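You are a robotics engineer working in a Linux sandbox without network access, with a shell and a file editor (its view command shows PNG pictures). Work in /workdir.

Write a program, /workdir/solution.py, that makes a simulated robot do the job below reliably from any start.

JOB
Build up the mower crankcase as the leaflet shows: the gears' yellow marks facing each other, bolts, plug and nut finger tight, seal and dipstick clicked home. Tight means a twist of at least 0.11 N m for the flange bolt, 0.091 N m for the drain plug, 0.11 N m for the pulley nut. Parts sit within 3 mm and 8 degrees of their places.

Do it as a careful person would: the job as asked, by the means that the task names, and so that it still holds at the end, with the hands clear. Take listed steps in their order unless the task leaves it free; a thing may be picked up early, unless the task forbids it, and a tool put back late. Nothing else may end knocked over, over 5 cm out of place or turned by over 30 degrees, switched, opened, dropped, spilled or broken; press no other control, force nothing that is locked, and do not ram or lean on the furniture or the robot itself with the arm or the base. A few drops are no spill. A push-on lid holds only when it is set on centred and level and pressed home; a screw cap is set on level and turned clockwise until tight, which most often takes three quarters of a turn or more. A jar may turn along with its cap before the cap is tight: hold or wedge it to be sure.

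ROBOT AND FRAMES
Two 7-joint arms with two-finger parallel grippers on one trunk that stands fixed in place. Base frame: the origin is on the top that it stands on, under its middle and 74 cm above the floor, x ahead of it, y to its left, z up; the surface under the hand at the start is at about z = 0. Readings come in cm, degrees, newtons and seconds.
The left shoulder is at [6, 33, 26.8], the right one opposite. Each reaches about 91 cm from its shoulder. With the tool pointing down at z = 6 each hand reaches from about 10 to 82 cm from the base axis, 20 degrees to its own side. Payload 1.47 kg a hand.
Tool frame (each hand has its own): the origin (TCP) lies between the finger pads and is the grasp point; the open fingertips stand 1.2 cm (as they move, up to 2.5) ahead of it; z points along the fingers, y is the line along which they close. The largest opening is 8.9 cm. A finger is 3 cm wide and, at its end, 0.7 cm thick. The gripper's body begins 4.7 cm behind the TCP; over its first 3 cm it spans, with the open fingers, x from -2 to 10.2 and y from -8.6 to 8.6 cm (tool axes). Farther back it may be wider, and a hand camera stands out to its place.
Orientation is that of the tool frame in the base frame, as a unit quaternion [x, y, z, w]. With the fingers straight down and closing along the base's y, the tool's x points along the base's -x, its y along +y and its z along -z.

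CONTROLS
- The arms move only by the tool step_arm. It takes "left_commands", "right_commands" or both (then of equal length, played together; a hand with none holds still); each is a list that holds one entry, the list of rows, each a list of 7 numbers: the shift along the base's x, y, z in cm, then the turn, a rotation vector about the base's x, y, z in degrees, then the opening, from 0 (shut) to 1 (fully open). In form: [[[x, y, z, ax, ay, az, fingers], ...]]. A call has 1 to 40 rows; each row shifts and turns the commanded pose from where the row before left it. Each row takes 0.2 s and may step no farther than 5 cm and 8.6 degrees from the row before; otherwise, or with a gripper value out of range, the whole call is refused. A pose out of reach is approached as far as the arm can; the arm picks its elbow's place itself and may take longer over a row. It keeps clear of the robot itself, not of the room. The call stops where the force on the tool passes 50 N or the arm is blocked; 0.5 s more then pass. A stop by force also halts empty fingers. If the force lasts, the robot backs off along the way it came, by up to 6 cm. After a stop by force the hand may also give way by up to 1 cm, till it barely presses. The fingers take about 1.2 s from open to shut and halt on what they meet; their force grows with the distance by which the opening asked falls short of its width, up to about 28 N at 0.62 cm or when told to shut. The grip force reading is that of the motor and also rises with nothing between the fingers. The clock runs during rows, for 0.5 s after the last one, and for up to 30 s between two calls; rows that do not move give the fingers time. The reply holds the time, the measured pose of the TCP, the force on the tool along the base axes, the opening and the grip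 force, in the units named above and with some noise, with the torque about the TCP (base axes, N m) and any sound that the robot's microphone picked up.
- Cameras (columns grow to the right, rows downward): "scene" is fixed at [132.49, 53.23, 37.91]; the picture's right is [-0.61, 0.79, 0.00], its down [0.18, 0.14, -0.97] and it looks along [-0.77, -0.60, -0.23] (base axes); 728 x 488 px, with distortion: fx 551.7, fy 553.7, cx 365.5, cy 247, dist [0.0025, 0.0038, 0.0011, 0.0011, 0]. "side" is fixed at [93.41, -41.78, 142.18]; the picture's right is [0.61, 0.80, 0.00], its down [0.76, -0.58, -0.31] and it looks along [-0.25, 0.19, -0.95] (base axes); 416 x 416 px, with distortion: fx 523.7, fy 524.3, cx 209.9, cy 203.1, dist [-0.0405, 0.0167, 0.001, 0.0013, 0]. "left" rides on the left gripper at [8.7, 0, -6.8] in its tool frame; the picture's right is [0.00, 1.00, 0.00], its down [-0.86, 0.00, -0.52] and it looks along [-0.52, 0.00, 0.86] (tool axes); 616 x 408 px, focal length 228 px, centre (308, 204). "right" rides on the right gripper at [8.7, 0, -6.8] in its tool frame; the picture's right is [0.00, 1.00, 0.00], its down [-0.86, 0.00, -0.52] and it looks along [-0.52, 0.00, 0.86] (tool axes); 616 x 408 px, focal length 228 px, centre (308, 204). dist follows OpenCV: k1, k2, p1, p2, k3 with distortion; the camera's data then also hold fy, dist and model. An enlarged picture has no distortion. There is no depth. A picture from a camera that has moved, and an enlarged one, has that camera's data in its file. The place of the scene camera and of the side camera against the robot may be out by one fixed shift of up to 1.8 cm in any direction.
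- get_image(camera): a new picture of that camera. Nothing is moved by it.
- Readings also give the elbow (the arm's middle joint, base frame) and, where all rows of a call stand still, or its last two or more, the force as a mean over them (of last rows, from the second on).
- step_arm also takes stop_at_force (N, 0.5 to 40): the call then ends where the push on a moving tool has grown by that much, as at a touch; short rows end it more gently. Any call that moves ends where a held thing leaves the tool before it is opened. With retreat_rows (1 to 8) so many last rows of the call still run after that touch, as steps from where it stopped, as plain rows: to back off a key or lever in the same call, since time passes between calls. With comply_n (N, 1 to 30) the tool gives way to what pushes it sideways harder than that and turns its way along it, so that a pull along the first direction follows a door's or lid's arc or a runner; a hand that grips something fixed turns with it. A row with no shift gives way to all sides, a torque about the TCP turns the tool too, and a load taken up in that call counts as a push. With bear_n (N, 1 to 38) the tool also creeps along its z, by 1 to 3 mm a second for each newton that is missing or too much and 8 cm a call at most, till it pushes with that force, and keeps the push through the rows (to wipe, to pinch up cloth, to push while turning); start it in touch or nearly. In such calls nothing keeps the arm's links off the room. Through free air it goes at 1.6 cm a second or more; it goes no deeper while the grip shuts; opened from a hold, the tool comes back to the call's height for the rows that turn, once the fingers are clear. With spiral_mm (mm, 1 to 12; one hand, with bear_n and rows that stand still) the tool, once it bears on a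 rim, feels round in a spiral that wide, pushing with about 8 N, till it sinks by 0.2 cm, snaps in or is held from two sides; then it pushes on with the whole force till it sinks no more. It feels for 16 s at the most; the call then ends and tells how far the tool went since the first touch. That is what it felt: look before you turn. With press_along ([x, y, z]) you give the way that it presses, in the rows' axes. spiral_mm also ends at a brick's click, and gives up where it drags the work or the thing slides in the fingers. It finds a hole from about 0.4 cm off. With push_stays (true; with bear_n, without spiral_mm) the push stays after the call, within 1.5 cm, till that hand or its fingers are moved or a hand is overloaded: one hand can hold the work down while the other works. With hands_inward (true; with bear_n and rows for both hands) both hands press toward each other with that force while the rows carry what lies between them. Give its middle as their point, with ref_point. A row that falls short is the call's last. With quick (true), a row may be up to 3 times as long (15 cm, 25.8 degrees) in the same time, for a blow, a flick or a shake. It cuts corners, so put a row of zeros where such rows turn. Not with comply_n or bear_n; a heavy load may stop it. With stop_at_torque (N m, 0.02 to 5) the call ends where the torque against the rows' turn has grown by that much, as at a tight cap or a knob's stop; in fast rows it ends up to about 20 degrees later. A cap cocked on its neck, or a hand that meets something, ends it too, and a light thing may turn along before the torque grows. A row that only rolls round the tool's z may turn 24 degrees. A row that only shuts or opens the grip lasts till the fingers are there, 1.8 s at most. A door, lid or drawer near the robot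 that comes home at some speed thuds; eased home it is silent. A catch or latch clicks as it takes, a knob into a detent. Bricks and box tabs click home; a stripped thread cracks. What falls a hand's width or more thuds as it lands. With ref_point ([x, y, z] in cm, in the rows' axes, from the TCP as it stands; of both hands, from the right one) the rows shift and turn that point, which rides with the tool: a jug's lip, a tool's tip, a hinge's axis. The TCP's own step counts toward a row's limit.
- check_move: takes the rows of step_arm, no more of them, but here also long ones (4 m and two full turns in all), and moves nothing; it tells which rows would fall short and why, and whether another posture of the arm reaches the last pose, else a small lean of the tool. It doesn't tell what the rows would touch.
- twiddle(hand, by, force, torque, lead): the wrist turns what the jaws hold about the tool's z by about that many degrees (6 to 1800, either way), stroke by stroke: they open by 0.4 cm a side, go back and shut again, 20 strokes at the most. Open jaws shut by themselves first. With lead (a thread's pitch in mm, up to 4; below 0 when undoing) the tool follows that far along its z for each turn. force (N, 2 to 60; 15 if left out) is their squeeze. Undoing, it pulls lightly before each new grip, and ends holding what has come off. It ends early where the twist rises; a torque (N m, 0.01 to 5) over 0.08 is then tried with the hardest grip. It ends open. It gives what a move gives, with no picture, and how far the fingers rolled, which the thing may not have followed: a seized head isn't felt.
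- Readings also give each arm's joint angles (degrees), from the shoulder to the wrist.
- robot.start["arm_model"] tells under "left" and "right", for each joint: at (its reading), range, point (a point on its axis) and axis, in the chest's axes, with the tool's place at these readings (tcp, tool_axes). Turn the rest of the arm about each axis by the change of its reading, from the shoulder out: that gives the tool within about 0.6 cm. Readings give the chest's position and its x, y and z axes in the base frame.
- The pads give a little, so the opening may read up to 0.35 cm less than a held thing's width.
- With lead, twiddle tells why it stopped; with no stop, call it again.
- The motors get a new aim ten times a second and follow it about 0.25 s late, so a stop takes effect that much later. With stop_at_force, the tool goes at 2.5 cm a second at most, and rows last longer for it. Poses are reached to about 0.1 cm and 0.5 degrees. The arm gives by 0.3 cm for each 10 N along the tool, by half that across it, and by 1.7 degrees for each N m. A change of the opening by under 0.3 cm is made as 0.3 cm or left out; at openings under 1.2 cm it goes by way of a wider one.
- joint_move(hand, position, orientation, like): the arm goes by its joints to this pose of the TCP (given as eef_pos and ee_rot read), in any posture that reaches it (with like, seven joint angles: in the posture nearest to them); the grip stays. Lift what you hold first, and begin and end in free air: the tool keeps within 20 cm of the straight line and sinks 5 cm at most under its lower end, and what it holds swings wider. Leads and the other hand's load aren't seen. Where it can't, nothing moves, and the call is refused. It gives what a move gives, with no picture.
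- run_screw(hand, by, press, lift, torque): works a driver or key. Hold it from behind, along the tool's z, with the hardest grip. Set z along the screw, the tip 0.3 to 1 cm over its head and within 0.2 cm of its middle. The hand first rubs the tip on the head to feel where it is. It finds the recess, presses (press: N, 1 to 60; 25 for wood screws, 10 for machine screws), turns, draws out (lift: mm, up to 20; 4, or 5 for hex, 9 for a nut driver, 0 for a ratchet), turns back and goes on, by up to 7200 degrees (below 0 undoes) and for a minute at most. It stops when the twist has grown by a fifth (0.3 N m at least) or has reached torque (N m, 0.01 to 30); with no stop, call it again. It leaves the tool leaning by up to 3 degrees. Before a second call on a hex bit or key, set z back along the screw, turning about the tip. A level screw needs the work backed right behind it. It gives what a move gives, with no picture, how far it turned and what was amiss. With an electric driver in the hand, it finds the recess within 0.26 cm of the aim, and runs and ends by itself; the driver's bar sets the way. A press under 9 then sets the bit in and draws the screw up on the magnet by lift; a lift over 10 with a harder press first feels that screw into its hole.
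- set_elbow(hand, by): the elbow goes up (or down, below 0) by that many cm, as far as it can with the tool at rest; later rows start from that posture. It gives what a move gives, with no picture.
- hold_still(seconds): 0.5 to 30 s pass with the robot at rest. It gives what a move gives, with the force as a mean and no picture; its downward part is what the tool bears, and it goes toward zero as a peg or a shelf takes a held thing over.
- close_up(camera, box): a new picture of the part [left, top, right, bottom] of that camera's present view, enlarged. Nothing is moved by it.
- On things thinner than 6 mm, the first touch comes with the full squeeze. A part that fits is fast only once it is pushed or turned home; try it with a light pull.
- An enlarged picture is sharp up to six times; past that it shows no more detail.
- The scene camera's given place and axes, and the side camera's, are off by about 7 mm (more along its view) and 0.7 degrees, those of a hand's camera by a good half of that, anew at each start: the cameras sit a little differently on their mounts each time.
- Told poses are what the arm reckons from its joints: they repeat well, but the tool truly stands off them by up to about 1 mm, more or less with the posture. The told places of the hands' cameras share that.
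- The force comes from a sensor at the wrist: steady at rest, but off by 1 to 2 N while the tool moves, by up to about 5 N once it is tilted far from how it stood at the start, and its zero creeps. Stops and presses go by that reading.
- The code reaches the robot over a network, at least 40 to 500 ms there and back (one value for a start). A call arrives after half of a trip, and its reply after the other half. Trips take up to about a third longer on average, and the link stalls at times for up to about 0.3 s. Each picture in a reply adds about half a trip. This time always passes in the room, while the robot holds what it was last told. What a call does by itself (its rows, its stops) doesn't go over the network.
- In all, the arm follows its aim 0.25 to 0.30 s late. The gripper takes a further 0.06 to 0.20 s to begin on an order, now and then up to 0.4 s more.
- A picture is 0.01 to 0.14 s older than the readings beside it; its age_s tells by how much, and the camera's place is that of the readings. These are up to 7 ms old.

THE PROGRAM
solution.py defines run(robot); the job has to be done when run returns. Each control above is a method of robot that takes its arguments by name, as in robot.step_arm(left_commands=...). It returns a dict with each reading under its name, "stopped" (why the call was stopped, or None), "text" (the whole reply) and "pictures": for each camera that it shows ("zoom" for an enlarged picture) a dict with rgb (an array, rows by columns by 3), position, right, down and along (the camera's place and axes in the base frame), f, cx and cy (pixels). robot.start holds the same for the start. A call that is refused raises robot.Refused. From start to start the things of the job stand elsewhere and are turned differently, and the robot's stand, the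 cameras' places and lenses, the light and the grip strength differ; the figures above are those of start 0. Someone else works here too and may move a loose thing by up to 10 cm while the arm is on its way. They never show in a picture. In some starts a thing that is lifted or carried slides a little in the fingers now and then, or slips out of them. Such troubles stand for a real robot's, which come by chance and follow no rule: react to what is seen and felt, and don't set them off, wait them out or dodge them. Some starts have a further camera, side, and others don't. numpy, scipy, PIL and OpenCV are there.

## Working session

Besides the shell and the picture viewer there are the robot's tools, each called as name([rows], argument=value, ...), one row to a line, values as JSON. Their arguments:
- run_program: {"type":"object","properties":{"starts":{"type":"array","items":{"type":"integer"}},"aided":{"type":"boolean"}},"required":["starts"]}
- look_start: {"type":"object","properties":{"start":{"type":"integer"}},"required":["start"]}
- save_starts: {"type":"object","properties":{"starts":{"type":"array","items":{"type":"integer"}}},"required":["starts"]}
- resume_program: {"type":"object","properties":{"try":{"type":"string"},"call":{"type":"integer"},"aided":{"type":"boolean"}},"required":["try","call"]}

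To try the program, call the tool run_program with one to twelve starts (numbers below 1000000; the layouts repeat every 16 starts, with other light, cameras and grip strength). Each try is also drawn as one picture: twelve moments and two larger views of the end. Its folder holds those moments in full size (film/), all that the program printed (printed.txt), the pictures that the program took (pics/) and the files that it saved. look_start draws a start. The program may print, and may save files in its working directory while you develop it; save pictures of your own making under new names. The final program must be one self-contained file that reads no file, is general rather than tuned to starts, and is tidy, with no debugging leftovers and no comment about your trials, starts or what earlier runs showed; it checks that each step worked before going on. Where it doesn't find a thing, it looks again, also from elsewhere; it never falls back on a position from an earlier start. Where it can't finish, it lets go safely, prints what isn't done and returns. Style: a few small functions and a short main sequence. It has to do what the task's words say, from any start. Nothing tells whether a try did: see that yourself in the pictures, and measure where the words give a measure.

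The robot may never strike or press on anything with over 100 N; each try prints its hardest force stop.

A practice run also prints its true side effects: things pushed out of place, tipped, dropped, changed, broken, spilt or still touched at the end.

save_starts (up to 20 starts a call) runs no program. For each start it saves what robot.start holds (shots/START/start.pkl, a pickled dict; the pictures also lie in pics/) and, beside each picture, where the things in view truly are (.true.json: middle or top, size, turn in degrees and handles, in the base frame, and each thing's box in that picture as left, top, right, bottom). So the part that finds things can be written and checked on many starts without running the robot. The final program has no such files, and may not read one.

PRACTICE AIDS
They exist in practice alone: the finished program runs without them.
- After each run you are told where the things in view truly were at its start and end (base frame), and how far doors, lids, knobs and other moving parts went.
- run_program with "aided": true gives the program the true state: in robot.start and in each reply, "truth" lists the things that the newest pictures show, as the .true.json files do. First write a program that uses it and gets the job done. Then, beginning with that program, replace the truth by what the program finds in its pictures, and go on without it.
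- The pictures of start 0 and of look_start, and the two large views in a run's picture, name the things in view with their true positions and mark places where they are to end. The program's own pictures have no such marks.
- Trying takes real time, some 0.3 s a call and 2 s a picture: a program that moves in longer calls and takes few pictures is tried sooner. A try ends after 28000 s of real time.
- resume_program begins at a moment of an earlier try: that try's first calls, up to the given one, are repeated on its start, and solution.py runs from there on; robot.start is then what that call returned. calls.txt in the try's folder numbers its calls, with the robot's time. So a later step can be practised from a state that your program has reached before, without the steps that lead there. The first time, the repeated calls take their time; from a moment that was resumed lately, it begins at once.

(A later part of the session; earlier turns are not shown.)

```bash
cd /workdir && cat src/i_gasket.py src/j_building.py src/z_main.py
```

```text
# ---------------------------------------------------------------- the gasket, which may only be held by its faces

HOOK_PITCH, HOOK_GAP = 36, 1.0


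def edge_grip(end, roll, pitch=0, gap=0.2):
    """The tool, in the gasket's frame, with its lower pad at the lower edge of an end band."""
    return (turn(Z, end) @ shift(y=-8.77) @ turn(X, -90 - pitch)
            @ shift(0, -gap / 2, 0.45 - fingertip(gap)) @ turn(Z, roll))


def take_gasket(bench, seat):
    """Slides one finger under an end of the gasket that stands free, shuts on its faces and lifts it level."""
    thing, options = bench.find(GASKET), []
    relief = bench.relief(thing)
    for hand, end, roll in itertools.product(bench.hands, (0, 180), (0, 180)):
        hooked = thing.pose @ edge_grip(end, roll, HOOK_PITCH, HOOK_GAP)
        room = relief.leeway(shift(z=0.15) @ hooked, gripper(HOOK_GAP))
        cost = min(strain(hand, shift(z=1) @ pose @ edge_grip(end, roll)) for pose in seat.poses(hand.case))
        if room >= 0.2:
            options.append((cost + strain(hand, hooked) - room - 0.2 * hooked[0, 0], hand, end, roll))
    cost, hand, end, roll = min(options, key=lambda option: option[0], default=(np.inf, None, 0, 0))
    if cost == np.inf:
        raise Failure('no finger gets under the gasket')
    inward = (thing.pose @ turn(Z, end))[:3, 1] * [1, 1, 0]
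    hand.grip(HOOK_GAP)
    bench.bring(hand, shift(*3 * Z - 1.5 * inward) @ thing.pose @ edge_grip(end, roll, HOOK_PITCH, HOOK_GAP))
    confirm(hand, thing)
    hooked = thing.pose @ edge_grip(end, roll, HOOK_PITCH, HOOK_GAP)
    hand.feel(shift(*0.4 * Z - 1.2 * inward) @ hooked)
    hand.feel(shift(*-0.2 * Z - 1.2 * inward) @ hooked, 0.1, 3)
    higher = hand.pose[2, 3] + 0.07 - hooked[2, 3]
    hand.feel(shift(*higher * Z + (0.1 - 1.4 * higher) * inward) @ hooked, 0.3)
    hand.opening = 0
    hand.rows([np.r_[-0.07 * Z, 0, 0, 0]] * 3 + [np.zeros(6)] * 2)
    hand.go(shift(z=6) @ thing.pose @ edge_grip(end, roll), 0.4)
    if hand.gap < 0.08:
        raise Failure('the fingers missed the gasket')
    hand.load, hand.source = Thing(GASKET, inv(edge_grip(end, roll))), thing.pose
    bench.loose.remove(thing)
    return hand


def greenness(pose, view):
    """The share of the gasket's band that looks green if it lies at this pose."""
    band = carry(pose, dotted(rounded_box(5.06, 8.41, 2.5, 0.2), 0.3)[:, :3])
    return view.sample(np.float32(colours(view)['green']), view.project(band[view.shows(band)])[None]).mean()


def watch(hand, watcher):
    """Finds how the gasket lies in the fingers with the other hand's camera."""
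    tool = watcher.case @ inv(hand.case) @ hand.pose
    view = watcher.look(carry(tool, hand.load.points), 1.5)
    fits = [fit(GASKET.shape, tool @ hand.load.pose, [view], (size, .05, size, 1, 6 * size, .5), tool, 2)
            for size in (0.15, 0.4, 0.8)]
    pose, score = max(fits, key=lambda found: found[1] + greenness(found[0], view))
    if score > 0.35 and greenness(pose, view) > 0.6:
        hand.load = Thing(GASKET, inv(tool) @ pose, score)


def lay_gasket(bench, hand, seat):
    """Sets the gasket on the dowels, its far end on the rim, and draws the lower finger out."""
    watcher = bench.other(hand)
    pose = min(seat.poses(hand.case), key=lambda pose: strain(hand, shift(z=1) @ pose @ inv(hand.load.pose)))
    tool = pose @ inv(hand.load.pose)
    pose = shift(z=0.47) @ nudge(pose, np.r_[0, 0, 0, 2.5 * np.cross(Z, tool[:3, 2])])
    bench.bring(hand, shift(z=seat.top + 1.5 - RIM) @ tool)
    seat.served = True
    hand.feel(shift(z=1.6) @ pose @ inv(hand.load.pose))
    watcher.travel(downward(carry(bench.case, (-7, 0, 28)), 180, 15), bench.relief())
    for height in (1.3, 0):
        watch(hand, watcher)
        hand.feel(shift(z=height) @ pose @ inv(hand.load.pose), 0.15, 4)
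    release(hand, 0.35)
    hand.back_off(4)
    bench.park(watcher)


# ---------------------------------------------------------------- building in

class Seat:
    """Where a part belongs.

    entry: the height at which it starts to meet its mate. top: the height at which it is clear of everything.
    free: the height down to which it goes before it has to be pressed or screwed. lead: its thread's pitch in mm.
    snaps: whether it clicks home. sunk: how much of it is then hard to see. yaws: the turns in which it may sit.
    drop: how far it may slide down by itself where the hand cannot follow.
    """

    def __init__(self, part, place, z, entry, top=None, free=None, lead=0, snaps=False, sunk=0.0,
                 yaws=range(0, 360, 30), drop=0.5):
        self.part, self.place, self.entry, self.top = part, np.array([*place, z]), entry, top or entry
        self.free, self.lead, self.snaps, self.yaws, self.drop = free or z, lead, snaps, yaws, drop
        self.shape = part.shape.upper(sunk - 0.01)
        self.served, self.fast, self.occupant = False, not (lead or snaps), None

    def poses(self, case):
        return [case @ shift(*self.place) @ turn(Z, yaw) for yaw in self.yaws]


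SHAFT_END = CRANK_STEPS[-1][1]
SEATS = [
    Seat(CRANK_GEAR, CRANK, 7.63, 9.4, SHAFT_END, yaws=[0], drop=2),
    Seat(CAMSHAFT, CAM_BORE, 4.95, 6.8, 7.2, sunk=2.7, yaws=[0]),
    Seat(GOVERNOR_GEAR, GOVERNOR_PIN, 7.6, 10.25, yaws=np.arange(0, 360, 22.5)),
    Seat(SPOOL, GOVERNOR_PIN, 9.0, 10.25),
    Seat(THRUST_WASHER, CRANK, 9.43, 13.5, SHAFT_END, drop=1.5),
    Seat(BEARING, CRANK, 9.63, 13.5, SHAFT_END, free=12.95),
    *[Seat(DOWEL, hole, 8.5, RIM, free=8.95, sunk=2.0) for hole in DOWEL_HOLES],
    Seat(GASKET, (0, 0), RIM, 10.9, SHAFT_END, yaws=[0, 180]),
    Seat(COVER, (0, 0), LID, 11.0, SHAFT_END, yaws=[0]),
    *[Seat(BOLT, hole, 8.7, 11.28, free=9.5, lead=1.25, sunk=2.58) for hole in BOLT_HOLES],
    Seat(SEAL, CRANK, 12.13, 13.5, SHAFT_END, free=12.9, snaps=True, sunk=0.65),
    Seat(DIPSTICK, DIPSTICK_HOLE, 7.74, 11.78, free=8.4, snaps=True, sunk=4.04),
    Seat(PLUG, DRAIN_HOLE, 11.13, 12.03, free=11.8, lead=1.25, sunk=0.9),
    Seat(PULLEY, CRANK, 13.5, 15.5, SHAFT_END, yaws=[0]),
    Seat(PULLEY_WASHER, CRANK, 15.5, SHAFT_END, drop=0.8),
    Seat(NUT, CRANK, 15.8, SHAFT_END, free=16.8, lead=1.5)]
TWIST = 0.18


def line_up(bench, hand, seat):
    """Brings the held part to just over its mate; gives the height to which the hand can take it."""
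    _, pose, drop = placing(bench, hand, seat, Grasp(inv(hand.load.pose), hand.gap + 0.2))
    if pose is None:
        raise Failure(f'the {seat.part.name} lies badly in the fingers')
    bench.bring(hand, shift(z=seat.top + 0.9 - pose[2, 3]) @ pose @ inv(hand.load.pose))
    seat.served, hand.snapped = True, False
    measure(hand)
    lowest = max(seat.free, pose[2, 3] + drop)
    pose = bench.sight(hand, pose[:3, 3]) @ inv(hand.case) @ pose
    for height in sorted({seat.top + 0.25, seat.entry + 0.6, seat.entry + 0.2}, reverse=True):
        if lowest < height < hand.held[2, 3] - 0.2:
            hand.feel(shift(z=height - pose[2, 3]) @ pose @ inv(hand.load.pose))
    return lowest


def mesh(hand, seat, lowest):
    """Lifts, turns and lowers a gear whose teeth stand on those of its mate, until they pass between them."""
    for share in (0.2, -0.4, 0.6, -0.8, 0.9):
        if lowest + 0.4 < hand.held[2, 3] < seat.entry - 0.6:
            hand.rise(0.6, 0.3)
            hand.twist(share * seat.part.period)
            hand.sink(hand.held[2, 3] - lowest + 0.1, 5)


def lower(hand, seat, lowest):
    """Takes the held part down, feeling round where it stands on a rim; tells whether it got there."""
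    for force in (5, 6, 12):
        beyond = 0.03 * force if lowest == seat.free else 0
        hand.sink(max(hand.held[2, 3] - lowest, 0) + beyond, force)
        if seat.part in (CAMSHAFT, GOVERNOR_GEAR):
            mesh(hand, seat, lowest)
        if hand.held[2, 3] < lowest + 0.2:
            break
        if force < 7:
            hand.rows([np.zeros(6)] * 3, bear_n=8, spiral_mm=3, press_along=[0, 0, -1])
    measure(hand)
    return hand.held[2, 3] < lowest + 0.25


def screw_in(hand, seat):
    """Turns the part between the fingers until it is tight."""
    for _ in range(4):
        reply = hand.call('twiddle', hand=hand.name, by=1800, force=15, torque=TWIST, lead=seat.lead)
        hand.aim, hand.opening = hand.pose, hand.gap
        seat.fast = 'rose to the torque' in reply['text']
        if seat.fast or reply['stopped']:
            break


def wring(hand):
    """Works a tight part in by twisting it to and fro under a push, which makes the arm give way outwards."""
    hand.grip(0)
    for force, times in ((8, 1), (12, 2)):
        rows = np.outer(([5] * 4 + [-5] * 8 + [5] * 4) * times, [0, 0, 0, 0, 0, 1.0])
        rows[:4, :3] = -0.0025 * force * hand.outward(hand.pose[:3, 3])
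        hand.rows(rows, bear_n=force, press_along=[0, 0, -1], comply_n=2)


def leave(hand, seat):
    """Screws or wrings in the part that is between the fingers, if it needs that, and lets go."""
    hand.load = None
    seat.fast |= seat.snaps and hand.snapped
    if seat.part is DOWEL:
        wring(hand)
    screw_in(hand, seat) if seat.lead else release(hand)
    hand.rise(4)


def deliver(bench, seat):
    """Fetches the part and leaves it in its seat."""
    if seat.part is GASKET:
        return lay_gasket(bench, bench.holder or take_gasket(bench, seat), seat)
    hand = next(filter(None, (fetch(bench, seat) for _ in range(4))), None)
    if hand is None:
        raise Failure(f'the {seat.part.name} lies badly')
    for _ in range(3):
        if lower(hand, seat, line_up(bench, hand, seat)):
            return leave(hand, seat)
        hand.rise(seat.top + 1.5 - hand.held[2, 3], 0.5)
        measure(hand)
    raise Failure(f'the {seat.part.name} does not go in')


def examine(bench, seat):
    """The part as it is seen in its seat, or None."""
    part = seat.part
    hand, views = bench.regard(seat.occupant or Thing(part, seat.poses(bench.case)[0]), 2)
    seen, pose = [], seat.poses(hand.case)[0]
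    leans = [turn(turn(Z, way)[:3, 0], 6) for way in range(0, 360, 60) if part in (DOWEL, SEAL)]
    for height, lean in itertools.product(np.arange(0, seat.entry + 0.4 - pose[2, 3], 0.3), [np.eye(4), *leans]):
        guess = shift(z=height) @ pose @ lean
        found, score = fit(seat.shape, orient(part, guess, views) if part.period == 60 else guess, views,
                           (.05, .05, .15, 2, 2, 3), searches=2)
        found = orient(part, found, views) if part.mark else found
        seen.append(Thing(part, bench.case @ inv(hand.case) @ found, score - 0.02 * height))
    best = max(seen, key=lambda thing: thing.score)
    if best.score < (0.52 if part in SMALL else 0.45):
        return None
    share = colouring(part, seat.shape, hand.case @ inv(bench.case) @ best.pose, views[0])
    return best if part.colour in ('grey', 'steel') or share > (0.7 if part is GASKET else 0.05) else None


def misfit(bench, seat, thing):
    """How far the part is from home, as a share of what is allowed; the turn of a marked gear is judged apart."""
    home = min(seat.poses(bench.case), key=lambda pose: abs(offset(pose, thing.pose)[5]))
    x, y, z = thing.middle - carry(home, seat.part.middle)
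    yaw = offset(home, thing.pose)[5] * (len(seat.yaws) <= 2 and not seat.part.mark)
    return max(np.hypot(x, y) / 0.3, abs(z) / 0.25, abs(yaw) / 8, tilt(thing.pose) / min(8, 12 / seat.part.radius))


# For pressing with the fingertips: the opening and the places on the part's top.
PRESSES = {GOVERNOR_GEAR: (1.2, [(0, 0)]), GASKET: (1.3, DOWEL_HOLES), COVER: (3.4, [CRANK])}


def press(bench, seat, thing, forces):
    """Pushes the part down with the fingertips, leaning the hand where the shaft's end would meet its palm."""
    gap, places = PRESSES.get(seat.part, (2.3 if tuple(seat.place[:2]) == CRANK else 0, [(0, 0)]))
    relief, points = bench.relief(), gripper(gap)
    for place in places:
        top = carry(bench.case, seat.place + [*place, seat.part.height])
        poses = [downward(top, yaw, pitch) @ shift(1.25 * np.sign(pitch), 0, -fingertip(gap))
                 for yaw in range(0, 360, 30) for pitch in (0, 34)]
        options = [(strain(hand, pose) + 0.02 * (180 - tilt(pose)), hand, pose) for pose in poses
                   if relief.clearance(shift(z=0.15) @ pose, points) > 0 for hand in bench.hands]
        cost, hand, pose = min(options, key=lambda option: option[0], default=(np.inf, None, None))
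        if cost == np.inf:
            raise Failure(f'there is no room to press the {seat.part.name}')
        pose, above = hand.case @ inv(bench.case) @ pose, thing.points[:, 2].max() - top[2] + 1
        hand.grip(gap)
        bench.bring(hand, shift(z=max(above, seat.top + 1 - top[2])) @ pose)
        hand.feel(shift(z=above - 0.7) @ pose)
        hand.snapped = False
        for force in forces:
            if not hand.snapped:
                hand.push(np.clip(hand.pose[2, 3] - pose[2, 3], 0, above), force)
                hand.go(shift(z=hand.pose[2, 3] - pose[2, 3] + 0.4) @ pose, 0.5)
        seat.fast |= seat.snaps and (hand.snapped or max(forces) > 40)
        hand.rise(max(4, seat.top + 1 - top[2]))


def regrip(bench, seat, thing):
    """Brings open fingers round the part in its seat once more; gives their hand."""
    for _, hand, grasp, opening in pick_options(bench, thing, top_grasps(seat.part)):
        bench.tried.append(thing.pose @ grasp.tool)
        hand.grip(opening)
        bench.bring(hand, thing.pose @ grasp.tool @ shift(z=-3.5))
        reach_for(hand, Thing(seat.part, bench.sight(hand, thing.middle) @ inv(bench.case) @ thing.pose), grasp)
        return hand
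    raise Failure(f'the fingers have no room at the {seat.part.name}')


def retime(bench, seat, cam, limit):
    """Whether the yellow marks face each other; if they do not, the camshaft is meshed anew and turned."""
    crank = examine(bench, SEATS[0])
    if crank is None:
        raise Failure('the crank gear is not seen in its place')
    crank_yaw, cam_yaw = (offset(bench.case, gear.pose)[5] for gear in (crank, cam))
    if max(abs(crank_yaw), abs(cam_yaw)) < limit:
        return True
    hand = regrip(bench, seat, cam)
    close_on(hand, Thing(CAMSHAFT, hand.case @ inv(bench.case) @ cam.pose), HANDLES[CAMSHAFT][0])
    skipped = round((crank_yaw + 2 * cam_yaw) / CRANK_GEAR.period)
    if skipped:
        hand.rise(1.2, 0.3)
        hand.twist(-skipped * CAMSHAFT.period)
        lower(hand, seat, seat.free)
    hand.twist(wrap(crank_yaw + 2 * cam_yaw, CRANK_GEAR.period) / 4 - offset(hand.case, hand.held)[5])
    leave(hand, seat)
    return False


def mend(bench, seat, thing, count):
    """Goes on with a part that is in its seat but not home, harder each time; in the end it is to be put in anew."""
    if seat.lead or seat.part is DOWEL and count % 3 != 1:
        leave(regrip(bench, seat, thing), seat)
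    elif seat.part is DOWEL:
        press(bench, seat, thing, (25,))
    elif seat.snaps:
        press(bench, seat, thing, (40, 40, 55) if count else (40, 40))
    elif seat.part is BEARING:
        press(bench, seat, thing, (40, 55) if count > 1 else (40,))
    elif count % 3 < 2:
        press(bench, seat, thing, (15,) if count % 3 else (8,))
    else:
        seat.served = False
        bench.loose.append(thing)


# ---------------------------------------------------------------- the job

TROUBLES = Failure, ValueError, cv2.error  # the last two arise where a picture shows too little to work on


def recover(bench):
    """After a failure: both hands draw back, and what they hold is laid down, except for the gasket."""
    for hand in sorted(bench.hands, key=lambda hand: hand.load is not None):
        hand.aim = hand.pose
        if hand.gap < 0.08:
            hand.load = None
        elif hand.load is None and hand.opening < hand.gap - 0.3:
            release(hand)
        if hand.pose[2, 3] < 24:
            hand.move(shift(z=4) @ hand.aim if hand.load or tilt(hand.aim) > 150 else hand.aim @ shift(z=-4), 1.0)
    for hand in bench.hands:
        if hand.load and hand.load.part is not GASKET:
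            lay_down(bench, hand)


def trace(bench, seat, in_seat):
    """Looks for a lost part on the case and on the board; in_seat tells whether it may have fallen into place."""
    seat.part.tumble()
    thing = bench.fallen(seat.part)
    away = norm((thing.middle - carry(bench.case, seat.place))[:2]) if thing else np.inf
    seat.served = in_seat and away < 0.5 + seat.part.radius
    if not seat.served:
        bench.loose += filter(None, [thing])
        bench.survey()


def check(bench, seat, count):
    """Looks at the part in its seat, which has been done count times before; mends it unless it is home."""
    thing = examine(bench, seat)
    if thing is None:
        return trace(bench, seat, False)
    bench.loose = [other for other in bench.loose if not other.same(thing)]
    share = 0.7 if count < 2 else 1
    if not (seat.fast and misfit(bench, seat, thing) < share):
        return mend(bench, seat, thing, count)
    return thing if seat.part is not CAMSHAFT or retime(bench, seat, thing, 8 * share) else None


def install(bench, seat):
    """Builds one part in and goes on with it until it is seen to be home."""
    bench.built = [thing for thing in bench.built if thing is not seat.occupant]
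    trouble, counts, seat.occupant, bench.before = None, itertools.count(), None, None
    for attempt in range(14):
        try:
            if trouble:
                recover(bench)
            if bench.before is None:
                bench.memorise()
            elif isinstance(trouble, Slip) or trouble and attempt % 3 == 2 and not (seat.served or bench.holder):
                trace(bench, seat, True)
            trouble = None
            if not seat.served:
                deliver(bench, seat)
            seat.occupant = check(bench, seat, next(counts))
            if seat.occupant:
                return bench.built.append(seat.occupant)
        except TROUBLES as failure:
            trouble, seat.served = failure, seat.served and not bench.holder
            print(f'{failure}; trying again')
    raise Failure(f'the {seat.part.name} could not be built in')


def retire(bench):
    """Sets down whatever is still held and takes both hands away."""
    with contextlib.suppress(*TROUBLES):
        recover(bench)
    for hand in bench.hands:
        with contextlib.suppress(*TROUBLES):
            if hand.load:
                hand.sink(hand.pose[2, 3])
                release(hand)
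                hand.back_off(4)
            bench.park(hand)


def run(robot):
    bench = Bench(robot)
    try:
        bench.get_bearings()
        bench.survey()
        for seat in SEATS:
            install(bench, seat)
            if seat.part is GOVERNOR_GEAR:  # meshing it may have turned the marked gears
                install(bench, SEATS[1])
    except TROUBLES as failure:
        print(f'Stopped: {failure}. Not done:', ', '.join(seat.part.name for seat in SEATS if not seat.occupant))
    retire(bench)
```

```bash
cd /workdir && cat src/d_search.py && cat src/c_models.py
```

```text
# ---------------------------------------------------------------- finding things in pictures

class Thing:
    """One part, its pose and how well that suits the pictures."""

    def __init__(self, part, pose, score=1.0):
        self.part, self.pose, self.score = part, pose, score
        self.vague = False

    @property
    def middle(self):
        return carry(self.pose, self.part.middle)

    @property
    def points(self):
        return carry(self.pose, self.part.points)

    @property
    def span(self):
        """The heights of its lowest and its highest point."""
        return np.percentile(self.points[:, 2], (0, 100))

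    @property
    def on_case(self):
        return self.middle[2] > 5.7

    def overlaps(self, other):
        return norm((self.middle - other.middle)[:2]) < 0.5 + min(self.part.radius, other.part.radius)

    def gap_to(self, other):
        """From this thing's middle to the other's nearest point, seen from above."""
        return norm((other.points - self.middle)[:, :2]).min()

    def crowds(self, other):
        """Whether this thing is small and so near to the other that it may be in the fingers' way."""
        return (self is not other and self.part not in (GASKET, COVER) and self.on_case == other.on_case
                and norm(self.points[::7, None, :2] - other.points[::7, :2]).min() < 2)

    def same(self, other):
        """Whether the other thing, which is well seen, is what was taken for this one."""
        return self.gap_to(other) < 0.6 if self.vague else self.part is other.part and self.overlaps(other)


CAMERA = frame([8.66, 0, -6.8], np.array([[0, 1, 0], [-0.856, 0, -0.517], [-0.517, 0, 0.856]]).T)


def calibrate(views, case):
    """The camera's true place on the hand, the case's pose and the error left, in pixels."""
    points = CASE.marks[::10, :3]
    seen = [view.project(carry(fit(CASE, case, [view], (.8, .8, .8, .5, .5, .5), searches=2)[0], points))
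            for _, view in views]

    def errors(x):
        for tool, view in views:
            view.pose = tool @ nudge(CAMERA, x[:6])
        placed = carry(nudge(case, np.r_[x[6:8], 0, 0, 0, x[8]]), points)
        return np.ravel([view.project(placed) - pixels for (_, view), pixels in zip(views, seen)])

    x = optimize.least_squares(errors, np.zeros(9)).x
    return nudge(CAMERA, x[:6]), nudge(case, np.r_[x[6:8], 0, 0, 0, x[8]]), errors(x).std()


def scan(shape, poses, view, reach, step):
    """Each pose slid sideways, by up to reach, to where its edges match best; the best come first."""
    slides = np.mgrid[-reach:reach + 1e-6:step, -reach:reach + 1e-6:step, 0:1].reshape(3, -1).T
    slack = round(0.6 * step * view.f / norm(poses[0][:3, 3] - view.pose[:3, 3]))
    fields, found = view.fields(max(slack, 1)), []
    for pose in poses:
        points, _, normals = view.trace(shape, pose)
        if len(points) > 20:
            some = np.linspace(0, len(points) - 1, min(len(points), 120)).astype(int)
            bins = np.round(np.arctan2(normals[some, 1], normals[some, 0]) * 8 / np.pi).astype(int) % 8
            u, v = np.moveaxis(view.project(points[some] + slides[:, None]) + 0.5, -1, 0).astype(int)
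            merit = fields[bins, v.clip(0, fields.shape[1] - 1), u.clip(0, fields.shape[2] - 1)].mean(1)
            found.append((merit.max(), shift(*slides[merit.argmax()]) @ pose))
    return [pose for _, pose in sorted(found, key=lambda entry: -entry[0])]


def tints(view):
    """Logarithm of red over green and of blue over green for every pixel."""
    level = np.log(cv2.GaussianBlur(view.rgb.astype('f4'), (0, 0), 1) + 8)
    return level[..., ::2] - level[..., 1:2]


def colours(view):
    """Masks of the parts' colours, judged against the tint of the wooden board."""
    tint = tints(view) - view.wood
    wooden = ((tint > (-0.1, -0.2)) & (tint < (0.2, 0.07))).all(-1) & on_board(view.case, view.plane(BOARD))
    red, blue = np.moveaxis(tint - (np.median(tint[wooden], 0) if wooden.mean() > 0.05 else 0), -1, 0)
    grey = (blue > 0.11) & (blue < 0.45) & (red > -0.24) & (red < 0.2)
    return {'grey': grey, 'steel': grey & (view.rgb[..., 1] > 32), 'blue': blue > 0.45,
            'blue or grey': grey | (blue > 0.45),
            'red': (red > 0.38) & (blue > -0.35), 'orange': (red > 0.15) & (blue < -0.2) & (red > -0.6 * blue),
            'yellow': (blue < -0.5) & (red < 0.45), 'green': (red < -0.25) & (blue < 0.4)}


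def box_corners(x, y, half_x, half_y, top):
    return np.array(list(itertools.product((x - half_x, x + half_x), (y - half_y, y + half_y), (0, top))))


def on_board(case, points):
    return (np.abs(carry(inv(case), points)[..., :2]) < FITTINGS[0][2:4]).all(-1)


def yellowness(part, pose, views):
    """How yellow the views are, at most, where the part's mark should be."""
    spot = carry(pose, part.mark)[None]
    seen = [view.sample(view.rgb, view.project(spot)[None])[0, 0] + 8.0 for view in views if view.shows(spot)[0]]
    return max((np.log(green / blue) for _, green, blue in seen), default=0.0)


def colouring(part, shape, pose, view):
    """The share of the shape's edges at this pose that lie by the part's colour."""
    near = cv2.dilate(np.float32(colours(view)[part.colour]), np.ones((7, 7)))
    return view.sample(near, view.trace(shape, pose)[1][None]).mean()


def orient(part, pose, views):
    """The pose turned about the part's axis so that its flats or its mark lie as in the views."""
    if part.mark:
        turns, merit = np.arange(0, 360, part.period), lambda turned: yellowness(part, turned, views)
    elif part.flat:
        turns, merit = np.arange(0, 360, 2), lambda turned: match(part.flat, turned, views)
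    else:
        turns, merit = range(0, 60 if part.period == 60 else 1, 8), lambda turned: match(part.shape, turned, views)
    return max((pose @ turn(Z, angle) for angle in turns), key=merit)


def guesses(part, spots, floor, view):
    """Likely poses of a part whose patch in the view covers these spots."""
    middle = spots.mean(0)
    spread, ways = np.linalg.eigh(np.cov(spots[:, :2].T))
    place = shift(*cv2.minEnclosingCircle(np.float32(spots[:, :2]))[0], floor)
    slender = part.height > 3 * part.radius
    for rest in part.rests:
        poses = [place @ attitude for attitude in part.attitudes(rest)]
        if slender and rest % 180:
            for way in (ways[:, 1], -ways[:, 1]) if spread[1] > 1.5 * spread[0] else ():
                yield place @ turn(Z, heading(way)) @ next(part.attitudes(rest))
        else:
            reach = 0.5 + 0.3 * norm(spots - middle).max()
            yield from scan(part.shape, poses, view, reach, 0.08 + 0.05 * reach)[:2]


def coverage(part, pose, view, patch):
    """How well (0 to 1) the part would cover a patch of the picture and little else."""
    body = view.silhouette(carry(pose, part.points))
    if part.shape.solids:
        rows, columns = np.nonzero(body)
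        behind = view.ray(np.c_[columns, rows], carry(pose, part.points)[:, 2].min())
        body[rows, columns] = part.shape.hides(carry(inv(pose), behind), carry(inv(pose), view.pose[:3, 3]))
    shared = (body & patch).sum()
    return shared / patch.sum() * (shared / (body.sum() + 1)) ** 0.3


def patches(view, mask):
    """Each patch of the mask as its pixels, their convex hull and the radius (cm) of the circle round it."""
    scale = view.f / view.pose[2, 3] / 1.1
    mask = cv2.morphologyEx(mask.astype('u1'), cv2.MORPH_OPEN, np.ones((3, 3)))
    mask = cv2.morphologyEx(mask, cv2.MORPH_CLOSE, np.ones((int(0.35 * scale) | 1,) * 2))
    for outline in cv2.findContours(mask, cv2.RETR_EXTERNAL, cv2.CHAIN_APPROX_SIMPLE)[0]:
        if cv2.contourArea(cv2.convexHull(outline)) > 0.25 * scale ** 2:
            hull = cv2.fillConvexPoly(np.zeros_like(mask), cv2.convexHull(outline), 1) > 0
            yield hull & (mask > 0), hull, cv2.minEnclosingCircle(outline)[1] / scale


def candidates(part, views, mask, case, *likely):
    """The Things of this kind that the patches of the mask, which belongs to the first view, may be."""
    view, lean = views[0], 30 / (part.shape.size + 1)
    for pixels, hull, radius in patches(view, mask):
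        if not 0.5 * part.radius < radius < 0.9 * part.shape.size:
            continue
        patch = hull if part in (GASKET, COVER, BEARING) else pixels
        half = min(part.height / 2, part.radius)
        floor = BOARD * on_board(case, view.ray(np.argwhere(patch).mean(0)[::-1], BOARD + half))
        spots = view.ray(np.argwhere(patch)[:, ::-1], floor + half)
        for pose in [*likely, *guesses(part, spots, floor, view)]:
            pose = fit(part.shape, orient(part, pose, views), views, (.25, .25, .4, lean, lean, lean))[0]
            if part.period == 60:
                pose = fit(part.shape, orient(part, pose, views), views, (.1, .1, .2, 4, 4, 4))[0]
            pose = orient(part, pose, views) if part.mark or part.flat else pose
            score = match(part.shape, pose, views) * coverage(part, pose, view, patch)
            sunk = carry(pose, part.points)[:, 2].min() < floor - 0.8
            if sunk or part.mark and yellowness(part, pose, views) < 0.7:
                score *= 0.6
            yield Thing(part, pose, score * view.shows(carry(pose, part.points)).mean())


def hunt(thing, views):
    """The ways in which the thing may lie near its place, judged by edges alone."""
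    part, poses = thing.part, [thing.pose]
    for rest in {*part.rests, 15, 45, 75}:
        attitudes = [shift(*thing.middle[:2], thing.span[0] + lift) @ way
                     for way in part.attitudes(rest) for lift in (0, 1.5, 3)]
        poses += scan(part.shape, attitudes, views[0], 1.6, 0.12)[:2]
    for pose in poses:
        pose = fit(part.shape, pose, views, (.15, .15, 1.0, 7, 7, 7), searches=2)[0]
        pose, score = fit(part.shape, orient(part, pose, views), views, (.1, .1, .2, 3, 3, 3))
        yield Thing(part, orient(part, pose, views) if part.mark or part.flat else pose, score)


def level(thing, views):
    """Sets a thing that stands nearly level quite level, unless the views speak against it."""
    shape, pose = thing.part.shape, thing.pose
    spin = np.degrees(np.cross(pose[:3, 2], Z)) * np.sign(pose[2, 2])
    if norm(spin) < 12:
        upright = shift(*thing.middle) @ turn(spin) @ shift(*-thing.middle) @ pose
        upright, score = fit(shape, upright, views, (.05, .05, .1, 0, 0, 1))
        thing.pose = upright if score > match(shape, pose, views) - 0.02 else pose


def changes(before, view, height):
    """Mask of what looks different in two views, from nearly the same place, of things at about this height."""
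    new, whole = (cv2.GaussianBlur(np.log(seen.rgb.astype('f4') + 25), (0, 0), 1) for seen in (view, before))
    pixels = before.project(view.plane(height))
    olds = (before.sample(whole, pixels + slide) for slide in itertools.product(range(-3, 4), repeat=2))
    old = min(olds, key=lambda old: (new - old)[20:-20, 20:-20, 1].std())
    new -= np.median(new - old, (0, 1))
    beyond = np.maximum(new - cv2.dilate(old, np.ones((3, 3))), cv2.erode(old, np.ones((3, 3))) - new)
    return beyond.max(2) > 0.12


def free_colours(view, case, known):
    """The colour masks without the case, the known things and what lies beyond the table."""
    ahead = view.plane(0)[..., 0]
    free = (ahead < TABLE_FRONT + 1) & (ahead > LEAFLET_FRONT - 5) & (view.blind == 0)
    for box in CASE_BOXES:
        free &= ~view.silhouette(carry(case, box_corners(*box)), 2)
    for thing in known:
        if thing.part is not GASKET:
            free &= ~view.silhouette(thing.points, 2)
    masks = {name: mask & free for name, mask in colours(view).items()}
    masks['green'] &= on_board(case, view.plane(BOARD))
    return masks


def inventory(views, case, wanted, earlier):
    """The wanted parts that the views show. Small steel parts are only noted, each as a standing bolt.

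    A fallen part may touch something of its own colour, so it is also sought in what is new since the earlier
    views, if there are any from the same places.
    """
    @functools.cache
    def novel(view):
        return changes(min(earlier, key=lambda old: norm(old.pose[:3, 3] - view.pose[:3, 3])), view, BOARD)

    things = []
    for group in ([GASKET, COVER], LARGE):
        masks = [free_colours(view, case, things) for view in views]
        seen = [thing for part in group if part in wanted for view, mask in zip(views, masks)
                for area in ([True, novel(view)] if part.fell and earlier else [True])
                for thing in candidates(part, [view], mask[part.colour] & area, case)]
        for thing in sorted(seen, key=lambda thing: -thing.score):
            if thing.score > 0.3 and not any(thing.part is other.part or thing.overlaps(other) for other in things):
                things.append(thing)
    spots = []
    for view in views:
        for pixels, _, radius in patches(view, free_colours(view, case, things)['steel']):
            place = view.ray(np.argwhere(pixels).mean(0)[::-1], 2.0) * [1, 1, 0]
            sharpness = view.fields(2)[:, pixels & ~ndimage.binary_erosion(pixels)].max(0).mean()
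            if radius < 4 and sharpness > 0.4:
                spots.append(Thing(BOLT, shift(*place), 0.35 * float(sharpness)))
    for spot in sorted(spots, key=lambda spot: -spot.score):
        if not any(spot.overlaps(other) for other in things):
            spot.vague = True
            things.append(spot)
    return things


# ---------------------------------------------------------------- the case and its parts
# Places are given in the case's frame: under its middle, at the height of the table.

BOARD, RIM = 1.0, 9.48
LID = RIM + 0.2
CRANK, CAM_BORE, GOVERNOR_PIN = (0, -1.85), (0, 3.55), (0, -5.45)
CRANK_STEPS = [(1.4, 7.63), (1.1, 9.4), (1.0, 13.5), (0.8, 15.5), (0.5, 17.15)]
BOLT_HOLES = [(5.1, 8.46), (-5.1, -8.46), (5.1, -8.46), (-5.1, 8.46)]
DOWEL_HOLES = [(-6.05, -4.0), (6.05, 4.0)]
DIPSTICK_HOLE, DRAIN_HOLE = (2.9, -5.95), (2.2, 5.15)


def rounded_box(x, y, radius, z):
    angles = np.radians([90 * k + a for k in range(5) for a in (0, 30, 60, 90)][:17])
    corners = np.repeat([(1, 1), (-1, 1), (-1, -1), (1, -1), (1, 1)], 4, 0)[:17] * [x - radius, y - radius]
    return np.c_[corners + radius * np.c_[np.cos(angles), np.sin(angles)], np.full(17, z)]


def joint_face(z):
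    """The outline that case, gasket and cover share: a rounded box with six eyes."""
    lines = [[(-2.5, 8.77 * s, z), (2.5, 8.77 * s, z)] for s in (1, -1)]
    lines += [[(5.42 * s, -5.9 * s, z), (5.42 * s, 3.1 * s, z)] for s in (1, -1)]
    for x, y in BOLT_HOLES + DOWEL_HOLES:
        corner = (x, y) in BOLT_HOLES
        eye = ring(1.1 if corner else 1.04, z, x, y)[1:]
        lines += [ring(0.45 if corner else 0.55, z, x, y),
                  np.roll(eye, 230 - 2 * round(heading((x, 0.6 * y * corner))), 0)[:460]]
    return lines


def teeth(count, root, tooth_at):
    """Cross-section of a gear of radius 1 with a tooth at the angle tooth_at."""
    def section(angle):
        phase = np.abs(wrap((np.degrees(angle) - tooth_at) * count / 360, 1))
        return np.interp(phase, (0.035, 0.175, 0.25), (1, (1 + root) / 2, root))
    return section


def rod(*profile, section=None):
    return [(0, profile[0][1]), *profile, (0, profile[-1][1])], section


def tube(*profile):
    return profile, None


class Part:
    """A kind of part. Its frame has the origin under it and stands as it is built in.

    rests: the tilts in which it may lie about. period: the turn about z after which its shape looks
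    the same (0 if it is round). mark: a spot of yellow paint. flat: the edge of a D-shaped hole.
    """

    def __init__(self, name, colour, shape, rests=(0,), period=0, count=1, mark=None, flat=None, pieces=None):
        self.name, self.colour, self.shape, self.count = name, colour, shape, count
        self.rests, self.period, self.mark, self.flat, self.fell = rests, period, mark, flat, False
        self.pieces = pieces or shape.pieces
        self.points = np.vstack(self.pieces)
        self.height, self.radius = self.points[:, 2].max(), norm(self.points[:, :2]).max()
        self.middle, self.flip = np.array([0, 0, self.height / 2]), shift(z=self.height) @ turn(X, 180)

    def tumble(self):
        """Allows for a part that may have fallen: it can lie any way, and a bearing may show only its steel."""
        self.fell = True
        if self.radius < 4:
            self.rests = sorted({*self.rests, 30, 60, 90, *((120, 140, 180) if self in GEARS else ())})
            self.colour = 'blue or grey' if self is BEARING else self.colour

    def attitudes(self, rest):
        """Ways to lie on a level top at this tilt, with the middle over the origin."""
        upright = rest % 180 == 0
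        step = np.clip(30 / self.radius, 4, 20) if upright else 15
        for angle in np.arange(0, max(self.period, 1) if upright else 360, step):
            pose = turn(Z, angle) @ turn(Y, rest) @ shift(*-self.middle)
            yield shift(z=-carry(pose, self.points)[:, 2].min()) @ pose


def slab(lines, bottom=0.0):
    points = np.vstack([dotted(line, 0.7)[:, :3] for line in lines])
    return np.vstack([points, points * [1, 1, 0] + bottom * Z])


def eyes(z):
    return [slab([ring(1.1, z, *hole)]) for hole in BOLT_HOLES + DOWEL_HOLES]


def band(z):
    """Convex pieces that together make up the gasket."""
    outer, inner = rounded_box(5.42, 8.77, 2.87, z), rounded_box(4.7, 8.05, 2.15, z)
    return [slab([outer[k:k + 3], inner[k:k + 3]]) for k in range(15)] + eyes(z)


CASE = Shape(lines=[*joint_face(RIM), rounded_box(4.7, 8.05, 2.15, RIM)], spacing=0.2)
CRANK_GEAR = Part('crank gear', 'grey', Shape(
    rod((1.97, 0), (1.97, 0.98), section=teeth(16, 0.77, 90)), rod((1.45, 0.98), (1.45, 1.8)),
    lines=[ring(1.16, 1.8)], bore=1.15), period=22.5, mark=(0, 1.33, 1.85))
CAMSHAFT = Part('camshaft', 'grey', Shape(
    rod((3.8, 2.7), (3.8, 3.62), section=teeth(32, 0.875, 95.625)),
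    rod((0.7, 3.62), (0.7, 5.72), (0.52, 6.0)), rod((0.52, 0), (0.7, 0.28), (0.7, 2.7)),
    lines=[ring(2.9, 3.62), ring(1.1, 3.62)], spacing=0.15), rests=(0, 41), period=11.25, mark=(0, -2.2, 3.62))
GOVERNOR_GEAR = Part('governor gear', 'grey', Shape(
    rod((1.97, 0), (1.97, 0.92), section=teeth(16, 0.77, 101.25)), rod((1.22, 0.92), (1.22, 1.37)),
    lines=[ring(0.84, 1.39), ring(0.335, 1.39)]), period=22.5)
SPOOL = Part('governor spool', 'red', Shape(
    rod((0.9, 0), (0.9, 0.15), (0.62, 0.15), (0.62, 1.68), (0.52, 1.8)), spacing=0.08), rests=(0, 99, 180))
THRUST_WASHER = Part('thrust washer', 'orange', Shape(tube((0.98, 0), (1.7, 0), (1.7, 0.19), (0.98, 0.19))))
BEARING = Part('bearing', 'blue', Shape(
    tube((0.98, 0), (2.0, 0), (2.0, 1.1), (1.92, 1.2), (1.03, 1.2), (0.98, 1.1)),
    lines=[ring(1.67, 1.2), ring(1.27, 1.2)]))
DOWEL = Part('dowel', 'steel', Shape(
    rod((0.37, 0), (0.5, 0.14), (0.5, 2.26), (0.37, 2.4)), spacing=0.08), rests=(0, 65, 90), count=2)
GASKET = Part('gasket', 'green', Shape(
    lines=[*joint_face(0.2), rounded_box(4.7, 8.05, 2.15, 0.2)], spacing=0.2), period=180, pieces=band(0.2))
BOSSES = [ring(2.2, 3.1, *CRANK), ring(0.85, 2.1, *DIPSTICK_HOLE), ring(0.93, 2.35, *DRAIN_HOLE)]
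COVER = Part('cover', 'grey', Shape(lines=[
    *joint_face(1.6), *BOSSES, ring(1.74, 3.1, *CRANK), ring(0.54, 2.1, *DIPSTICK_HOLE),
    ring(0.57, 2.35, *DRAIN_HOLE)], spacing=0.2),
    pieces=[slab([rounded_box(5.42, 8.77, 2.87, 1.6)]), *eyes(1.6), *(slab([boss], 1.6) for boss in BOSSES)],
    period=360)
BOLT = Part('bolt', 'steel', Shape(
    rod((0.3, 0), (0.38, 0.1), (0.38, 2.58), (0.9, 2.58), (0.9, 2.71)),
    rod((0.652, 2.71), (0.652, 3.61), (0.575, 3.7), section=hexagon), spacing=0.1),
    rests=(0, 55, 78, 100, 180), period=60, count=4)
SEAL = Part('seal', 'red', Shape(tube(
    (0.96, 0.1), (1.06, 0), (1.5, 0), (1.6, 0.1), (1.6, 0.9), (1.5, 1.0), (1.06, 1.0), (0.96, 0.9))), rests=(0, 35))
DIPSTICK = Part('dipstick', 'yellow', Shape(rod(
    (0.11, 0), (0.2, 0.1), (0.2, 3.33), (0.34, 3.33), (0.47, 3.47), (0.47, 4.04), (1.0, 4.04), (1.0, 5.67),
    (0.8, 5.8)), spacing=0.1), rests=(0, 90))
PLUG = Part('drain plug', 'yellow', Shape(
    rod((0.355, 0), (0.47, 0.12), (0.47, 0.9), (1.0, 0.9), (1.0, 1.02)),
    rod((0.8, 1.02), (0.8, 2.1), section=hexagon), spacing=0.1), rests=(0, 98, 180), period=60)
PULLEY = Part('pulley', 'grey', Shape(
    rod((2.7, 0), (2.7, 0.18), (1.9, 0.8), (1.9, 1.2), (2.7, 1.82), (2.7, 2.0)), lines=[ring(0.84, 2.0)], bore=0.8),
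    flat=Shape(lines=[[(-0.5, y, z), (0.5, y, z)] for y, z in ((-0.67, 2.0), (-0.6, 1.92))], spacing=0.03))
PULLEY_WASHER = Part('pulley washer', 'grey', Shape(tube((0.57, 0), (1.48, 0), (1.48, 0.3), (0.57, 0.3))))
NUT = Part('nut', 'steel', Shape(
    rod((0.82, 0), (0.82, 1.1), section=hexagon), lines=[ring(0.61, 1.1), ring(0.61, 0)], bore=0.53, spacing=0.08),
    rests=(0, 30, 90), period=60)
LARGE = [CAMSHAFT, BEARING, PULLEY, CRANK_GEAR, GOVERNOR_GEAR, DIPSTICK, PLUG, SEAL, SPOOL, THRUST_WASHER,
         PULLEY_WASHER]
SMALL = [BOLT, NUT, DOWEL]
GEARS = [CRANK_GEAR, CAMSHAFT, GOVERNOR_GEAR]
PINS = [BOLT, DOWEL, DIPSTICK, PLUG, SPOOL]
REVERSIBLE = [THRUST_WASHER, BEARING, DOWEL, SEAL, PULLEY, PULLEY_WASHER, NUT]
KIT = [part for part in [GASKET, COVER, *LARGE, *SMALL] for _ in range(part.count)]

# The fittings of the kit's board, as boxes: middle x, middle y, half length, half width, top.
CASE_BOXES = [(0, 0, 6.2, 9.6, RIM), (0, 0, 7.1, 5.1, RIM), (-9.2, -1.85, 3.2, 3.6, 8.3), (*CRANK, 1, 1, 17.2)]
FITTINGS = [(0, 0, 16, 41, BOARD), (0, 0, 7.5, 11, 1.8), (5, 17.5, 1.15, 1.15, 5.0), (9.5, -25, 1.3, 1.3, 2.5),
            (13, 24.5, 1.15, 1.15, 2.2), (7, -39, 0.3, 0.3, 2.2), (5, -16.5, 0.85, 0.85, 2.1),
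            (5, -16.5, 1.9, 0.25, 1.9), (5, 33, 0.45, 0.45, 2.3), (5, 33, 1.7, 0.25, 1.9),
            *[(13, y, 1.15, 1.15, 1.8) for y in (-9, -4)], *[(-8, y, 6.3, 0.35, 2.0) for y in (-22, -33)],
            *[(13, y, 0.95, 0.95, 3.55) for y in (2, 7.5, 13, 18.5)]]
# Where a fallen part is hard to get back, first the open case: middle x and y, half length and width, and how hard.
PITFALLS = [(0, 0, 6.5, 10, 0.5), (10.75, 4.5, 4.25, 15.5, 0.3), (-11, -1.85, 5, 5, 0.2), (5, -16.5, 3.5, 3.5, 0.2)]
TABLE_FRONT, LEAFLET_FRONT = 69.5, 31.0
```

```bash
cd /workdir && cat dev/e9.py dev/e10.py | head -150; cat dev/fp.py | head -40; cat dev/build.py
```

```text
_examine, _lower, _press, _lay, _shove, _fallen, _survey, _detour, _regrip = examine, lower, press, lay_down, shove, Bench.fallen, Bench.survey, Bench.detour, regrip
def examine(bench, seat):
    t = _examine(bench, seat)
    say(' EXAMINE', seat.part.name, t and (show(inv(bench.case) @ shift(*-bench.case[:3, :3] @ seat.place) @ t.pose), round(float(t.score), 2), 'misfit', round(float(misfit(bench, seat, t)), 2), seat.fast))
    return t
def lower(hand, seat, lowest):
    say(' LOWER from', show(hand.held), 'to', round(lowest, 2)); r = _lower(hand, seat, lowest); say(' LOWERED', r, show(hand.held)); return r
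def press(bench, seat, thing, force):
    say(' PRESS', force); _press(bench, seat, thing, force); say(' PRESSED', seat.fast)
def regrip(bench, seat, thing):
    say(' REGRIP'); return _regrip(bench, seat, thing)
def lay_down(bench, hand):
    say(' LAY DOWN', hand.load.part.name); return _lay(bench, hand)
def shove(bench, thing, hand, start, end):
    say(' SHOVE', thing.part.name, show(thing.pose), 'tool', show(start), 'by', (end - start)[:2, 3]); _shove(bench, thing, hand, start, end); say(' SHOVED', show(thing.pose))
def fallen(self, part):
    r = _fallen(self, part); say(' FALLEN', part.name, r and carry(inv(self.case), r.pose[:3, 3])); return r
def survey(self, *a):
    _survey(self, *a); say(' SURVEY', ' '.join(f"{t.part.name[:8]}{'?' * t.vague}{carry(inv(self.case), t.middle)[:2].round().astype(int).tolist()}" for t in self.loose).replace(', ', ','))
def detour(self, hand, goal, relief):
    r = _detour(self, hand, goal, relief)
    if r: say('  detour', [carry(inv(self.case) @ p, hand.load.middle).round(1).tolist() for p in [hand.aim, *r, goal]])
    return r
Bench.fallen, Bench.survey, Bench.detour = fallen, survey, detour
def print(*a): say('FAIL', *a, traceback.format_exc() if sys.exc_info()[0] and not issubclass(sys.exc_info()[0], Failure) else '')
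def run(robot):
    say('layout', layout(robot)); b = Bench(robot); bad = []; COUNT['layout'] = layout(robot); COUNT['bench'] = b
    try:
        b.get_bearings(); b.survey()
    except Exception:
        say(traceback.format_exc()); _print(traceback.format_exc()[-300:]); return
    for k, seat in enumerate(SEATS[:COUNT.get('until', 20)]):
        COUNT['step'] = k
        say('STEP', k, seat.part.name, 'call', COUNT['call'], 't', b.hands[0].readings['time_s'])
        keep(kind='state', step=k, call=COUNT['call'], case=b.case, hands=[(h.camera, h.case, h.wood, h.aim, h.opening) for h in b.hands],
             things=[[(t.part.name, t.pose, t.score, t.vague) for t in g] for g in (b.loose, b.built)])
        try:
            install(b, seat)
            if seat.part is GOVERNOR_GEAR: install(b, SEATS[1])
        except Exception as e:
            say('GAVE UP', traceback.format_exc() if not isinstance(e, Failure) else e); bad.append(k)
            if len(bad) > 2: break
            try: recover(b)
            except Exception: say('FAIL2', traceback.format_exc()); break
    _print('bad', bad, 'last', k)
    retire(b)
    say('END t', b.hands[0].readings['time_s'], 'wall', time.time() - COUNT['wall'], 'cpu', time.process_time())
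class Timeout(BaseException): pass
PLAN={0:[0,1,2,3,4,5,6],1:[6,7,8,9,10,14,15,16,17,18,19]}
DROP=dict(armed=False,limit=1e9); RNG=np.random.default_rng(5)
_bring, _call2 = Bench.bring, Hand.call
def call2(self, control, **a):
    if self.readings['time_s']>DROP['limit']: DROP['limit']=1e9; raise Timeout()
    return _call2(self, control, **a)
Hand.call=call2
def bring(self, hand, goal):
    if DROP['armed'] and sys._getframe(1).f_code.co_name in ('line_up','lay_gasket'):
        DROP['armed']=False; self.park(self.other(hand)); rel=self.relief()
        stops=[hand.aim,*(self.detour(hand,goal,rel) if hand.load.part.radius<4 else ()),goal]
        P=np.array([carry(s,hand.load.middle)[:2] for s in stops]); run=np.r_[0,np.cumsum(norm(np.diff(P,axis=0)))]
        for _ in range(20):
            s=max(run[-1]-RNG.uniform(*DROP['range']),0); at=np.array([np.interp(s,run,P[:,k]) for k in (0,1)])
            pose=shift(*(at-P[-1]),RNG.uniform(1,3))@goal
            if hand.load.part.radius<4: pose=nudge(pose,np.r_[0,0,0,RNG.normal(0,6,2),0])
            while rel.grown(.8).clearance(pose,hand.points())<1.2: pose=shift(z=.5)@pose
            if hand.joints_for(pose) is not None: break
        mode=DROP['modes'].get(COUNT['step'])
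        if mode:
            rest=resting_place(self,hand); spot=carry(rest,hand.load.middle)
            pose=shift(z=2)@rest
            if mode=='flip':
                for z,lean in itertools.product((10,12,14,17,20,24),(110,100)):
                    pose=turn(X,-hand.side*lean)@downward((0,0,0),-90*hand.side); pose=shift(*(np.r_[spot[:2],z]-carry(pose,hand.load.middle)))@pose
                    if rel.grown(.8).clearance(pose,hand.points())>3 and hand.joints_for(pose) is not None and carry(pose,[0,0,-34])[2]>9: break
        hand.travel(pose,rel); name=hand.load.part.name
        say(' DROP',name,show(inv(self.case)@hand.held)); hand.load=None; hand.grip(min(hand.gap+2,8.8))
        if name=='gasket': hand.back_off(3)
        DROP['limit']=hand.readings['time_s']+DROP['time']
        raise Slip(f'the {name} was dropped')
    return _bring(self, hand, goal)
Bench.bring=bring
def drops(robot, steps, dropped, time_=520):
    global RNG
    say('layout', layout(robot)); b = Bench(robot); bad = []; COUNT['bench'] = b
    RNG=np.random.default_rng(int(abs(robot.start['left_eef_pos'][0])*100)+DROP.get('seed',0))
    b.get_bearings(); b.survey()
    for k in steps:
        seat=SEATS[k]; COUNT['step']=k
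        say('STEP', k, seat.part.name, 'call', COUNT['call'], 't', b.hands[0].readings['time_s'])
        keep(kind='state', step=k, call=COUNT['call'], case=b.case, hands=[(h.camera, h.case, h.wood, h.aim, h.opening) for h in b.hands],
             things=[[(t.part.name, t.pose, t.score, t.vague) for t in g] for g in (b.loose, b.built)])
        DROP.update(armed=k in dropped, time=time_, range=(5,26) if k in (8,9) else (2,16), limit=b.hands[0].readings['time_s']+600)
        try: install(b, seat)
        except (Exception,Timeout) as e:
            DROP['limit']=1e9
            say('GAVE UP', traceback.format_exc() if not isinstance(e, (Failure,Timeout)) else repr(e)); bad.append(k)
            try: recover(b)
            except Exception: say('FAIL2', traceback.format_exc()); break
            if k in (0,9): break
    DROP['limit']=1e9
    _print('bad', bad, 'last', k); retire(b)
    say('END t', b.hands[0].readings['time_s'], 'wall', time.time() - COUNT['wall'], 'cpu', time.process_time())
def run(robot):
    L=layout(robot)
    DROP['modes']={0:'flip',1:'flip',2:'flip',4:'flat'} if L in (1,3) else {}
    if L in (1,3,4): drops(robot,[0,1,2,3,4,5],[0,1,2,4,5])
    else: drops(robot,[6,7,8,9,10,11],[8,9,10,11],400)
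FP={0: [50.7, 9.1, 29.3, 34.6, -30.6, 33.4], 1: [35.9, 15.7, 35.5, 37.3, -11.8, 32.1], 2: [37.2, 12.2, 33.6, 35.3, -16.9, 35.6], 3: [43.0, 17.0, 30.3, 35.0, -17.5, 35.6], 4: [36.0, 15.3, 31.5, 35.8, -16.0, 35.9], 5: [38.6, 6.7, 35.2, 32.6, -21.8, 37.2], 6: [33.6, 20.1, 37.9, 36.5, -14.4, 34.2], 7: [41.2, 21.0, 32.4, 36.5, -14.2, 31.7], 8: [37.6, 10.9, 34.2, 37.7, -26.8, 35.0], 9: [38.4, 7.9, 32.8, 36.9, -27.9, 36.8], 10: [40.2, 22.9, 28.6, 38.0, -9.4, 36.5], 11: [42.6, 18.0, 29.0, 35.9, -15.8, 37.3], 12: [40.5, 22.5, 30.8, 55.0, -33.1, 30.8], 13: [37.3, 12.1, 34.4, 37.1, -12.7, 38.0], 14: [31.8, 4.4, 38.6, 41.4, -34.3, 30.9], 15: [46.2, 2.3, 32.8, 37.0, -27.8, 33.2]}
def layout(robot): return min(FP,key=lambda k:norm(np.array(FP[k])-np.r_[robot.start['left_eef_pos'],robot.start['right_eef_pos']]))
import glob,sys
s=''.join(open(f).read() for f in sorted(glob.glob('/workdir/src/[a-z]_*.py')))
if len(sys.argv)>1:
    s+=open('/workdir/dev/hooks.py').read()
    for f in sys.argv[1:]: s+='\n'+open(f).read()
open('/workdir/solution.py','w').write(s); compile(s,'solution.py','exec'); print(len(s.split('\n')),'lines')
```

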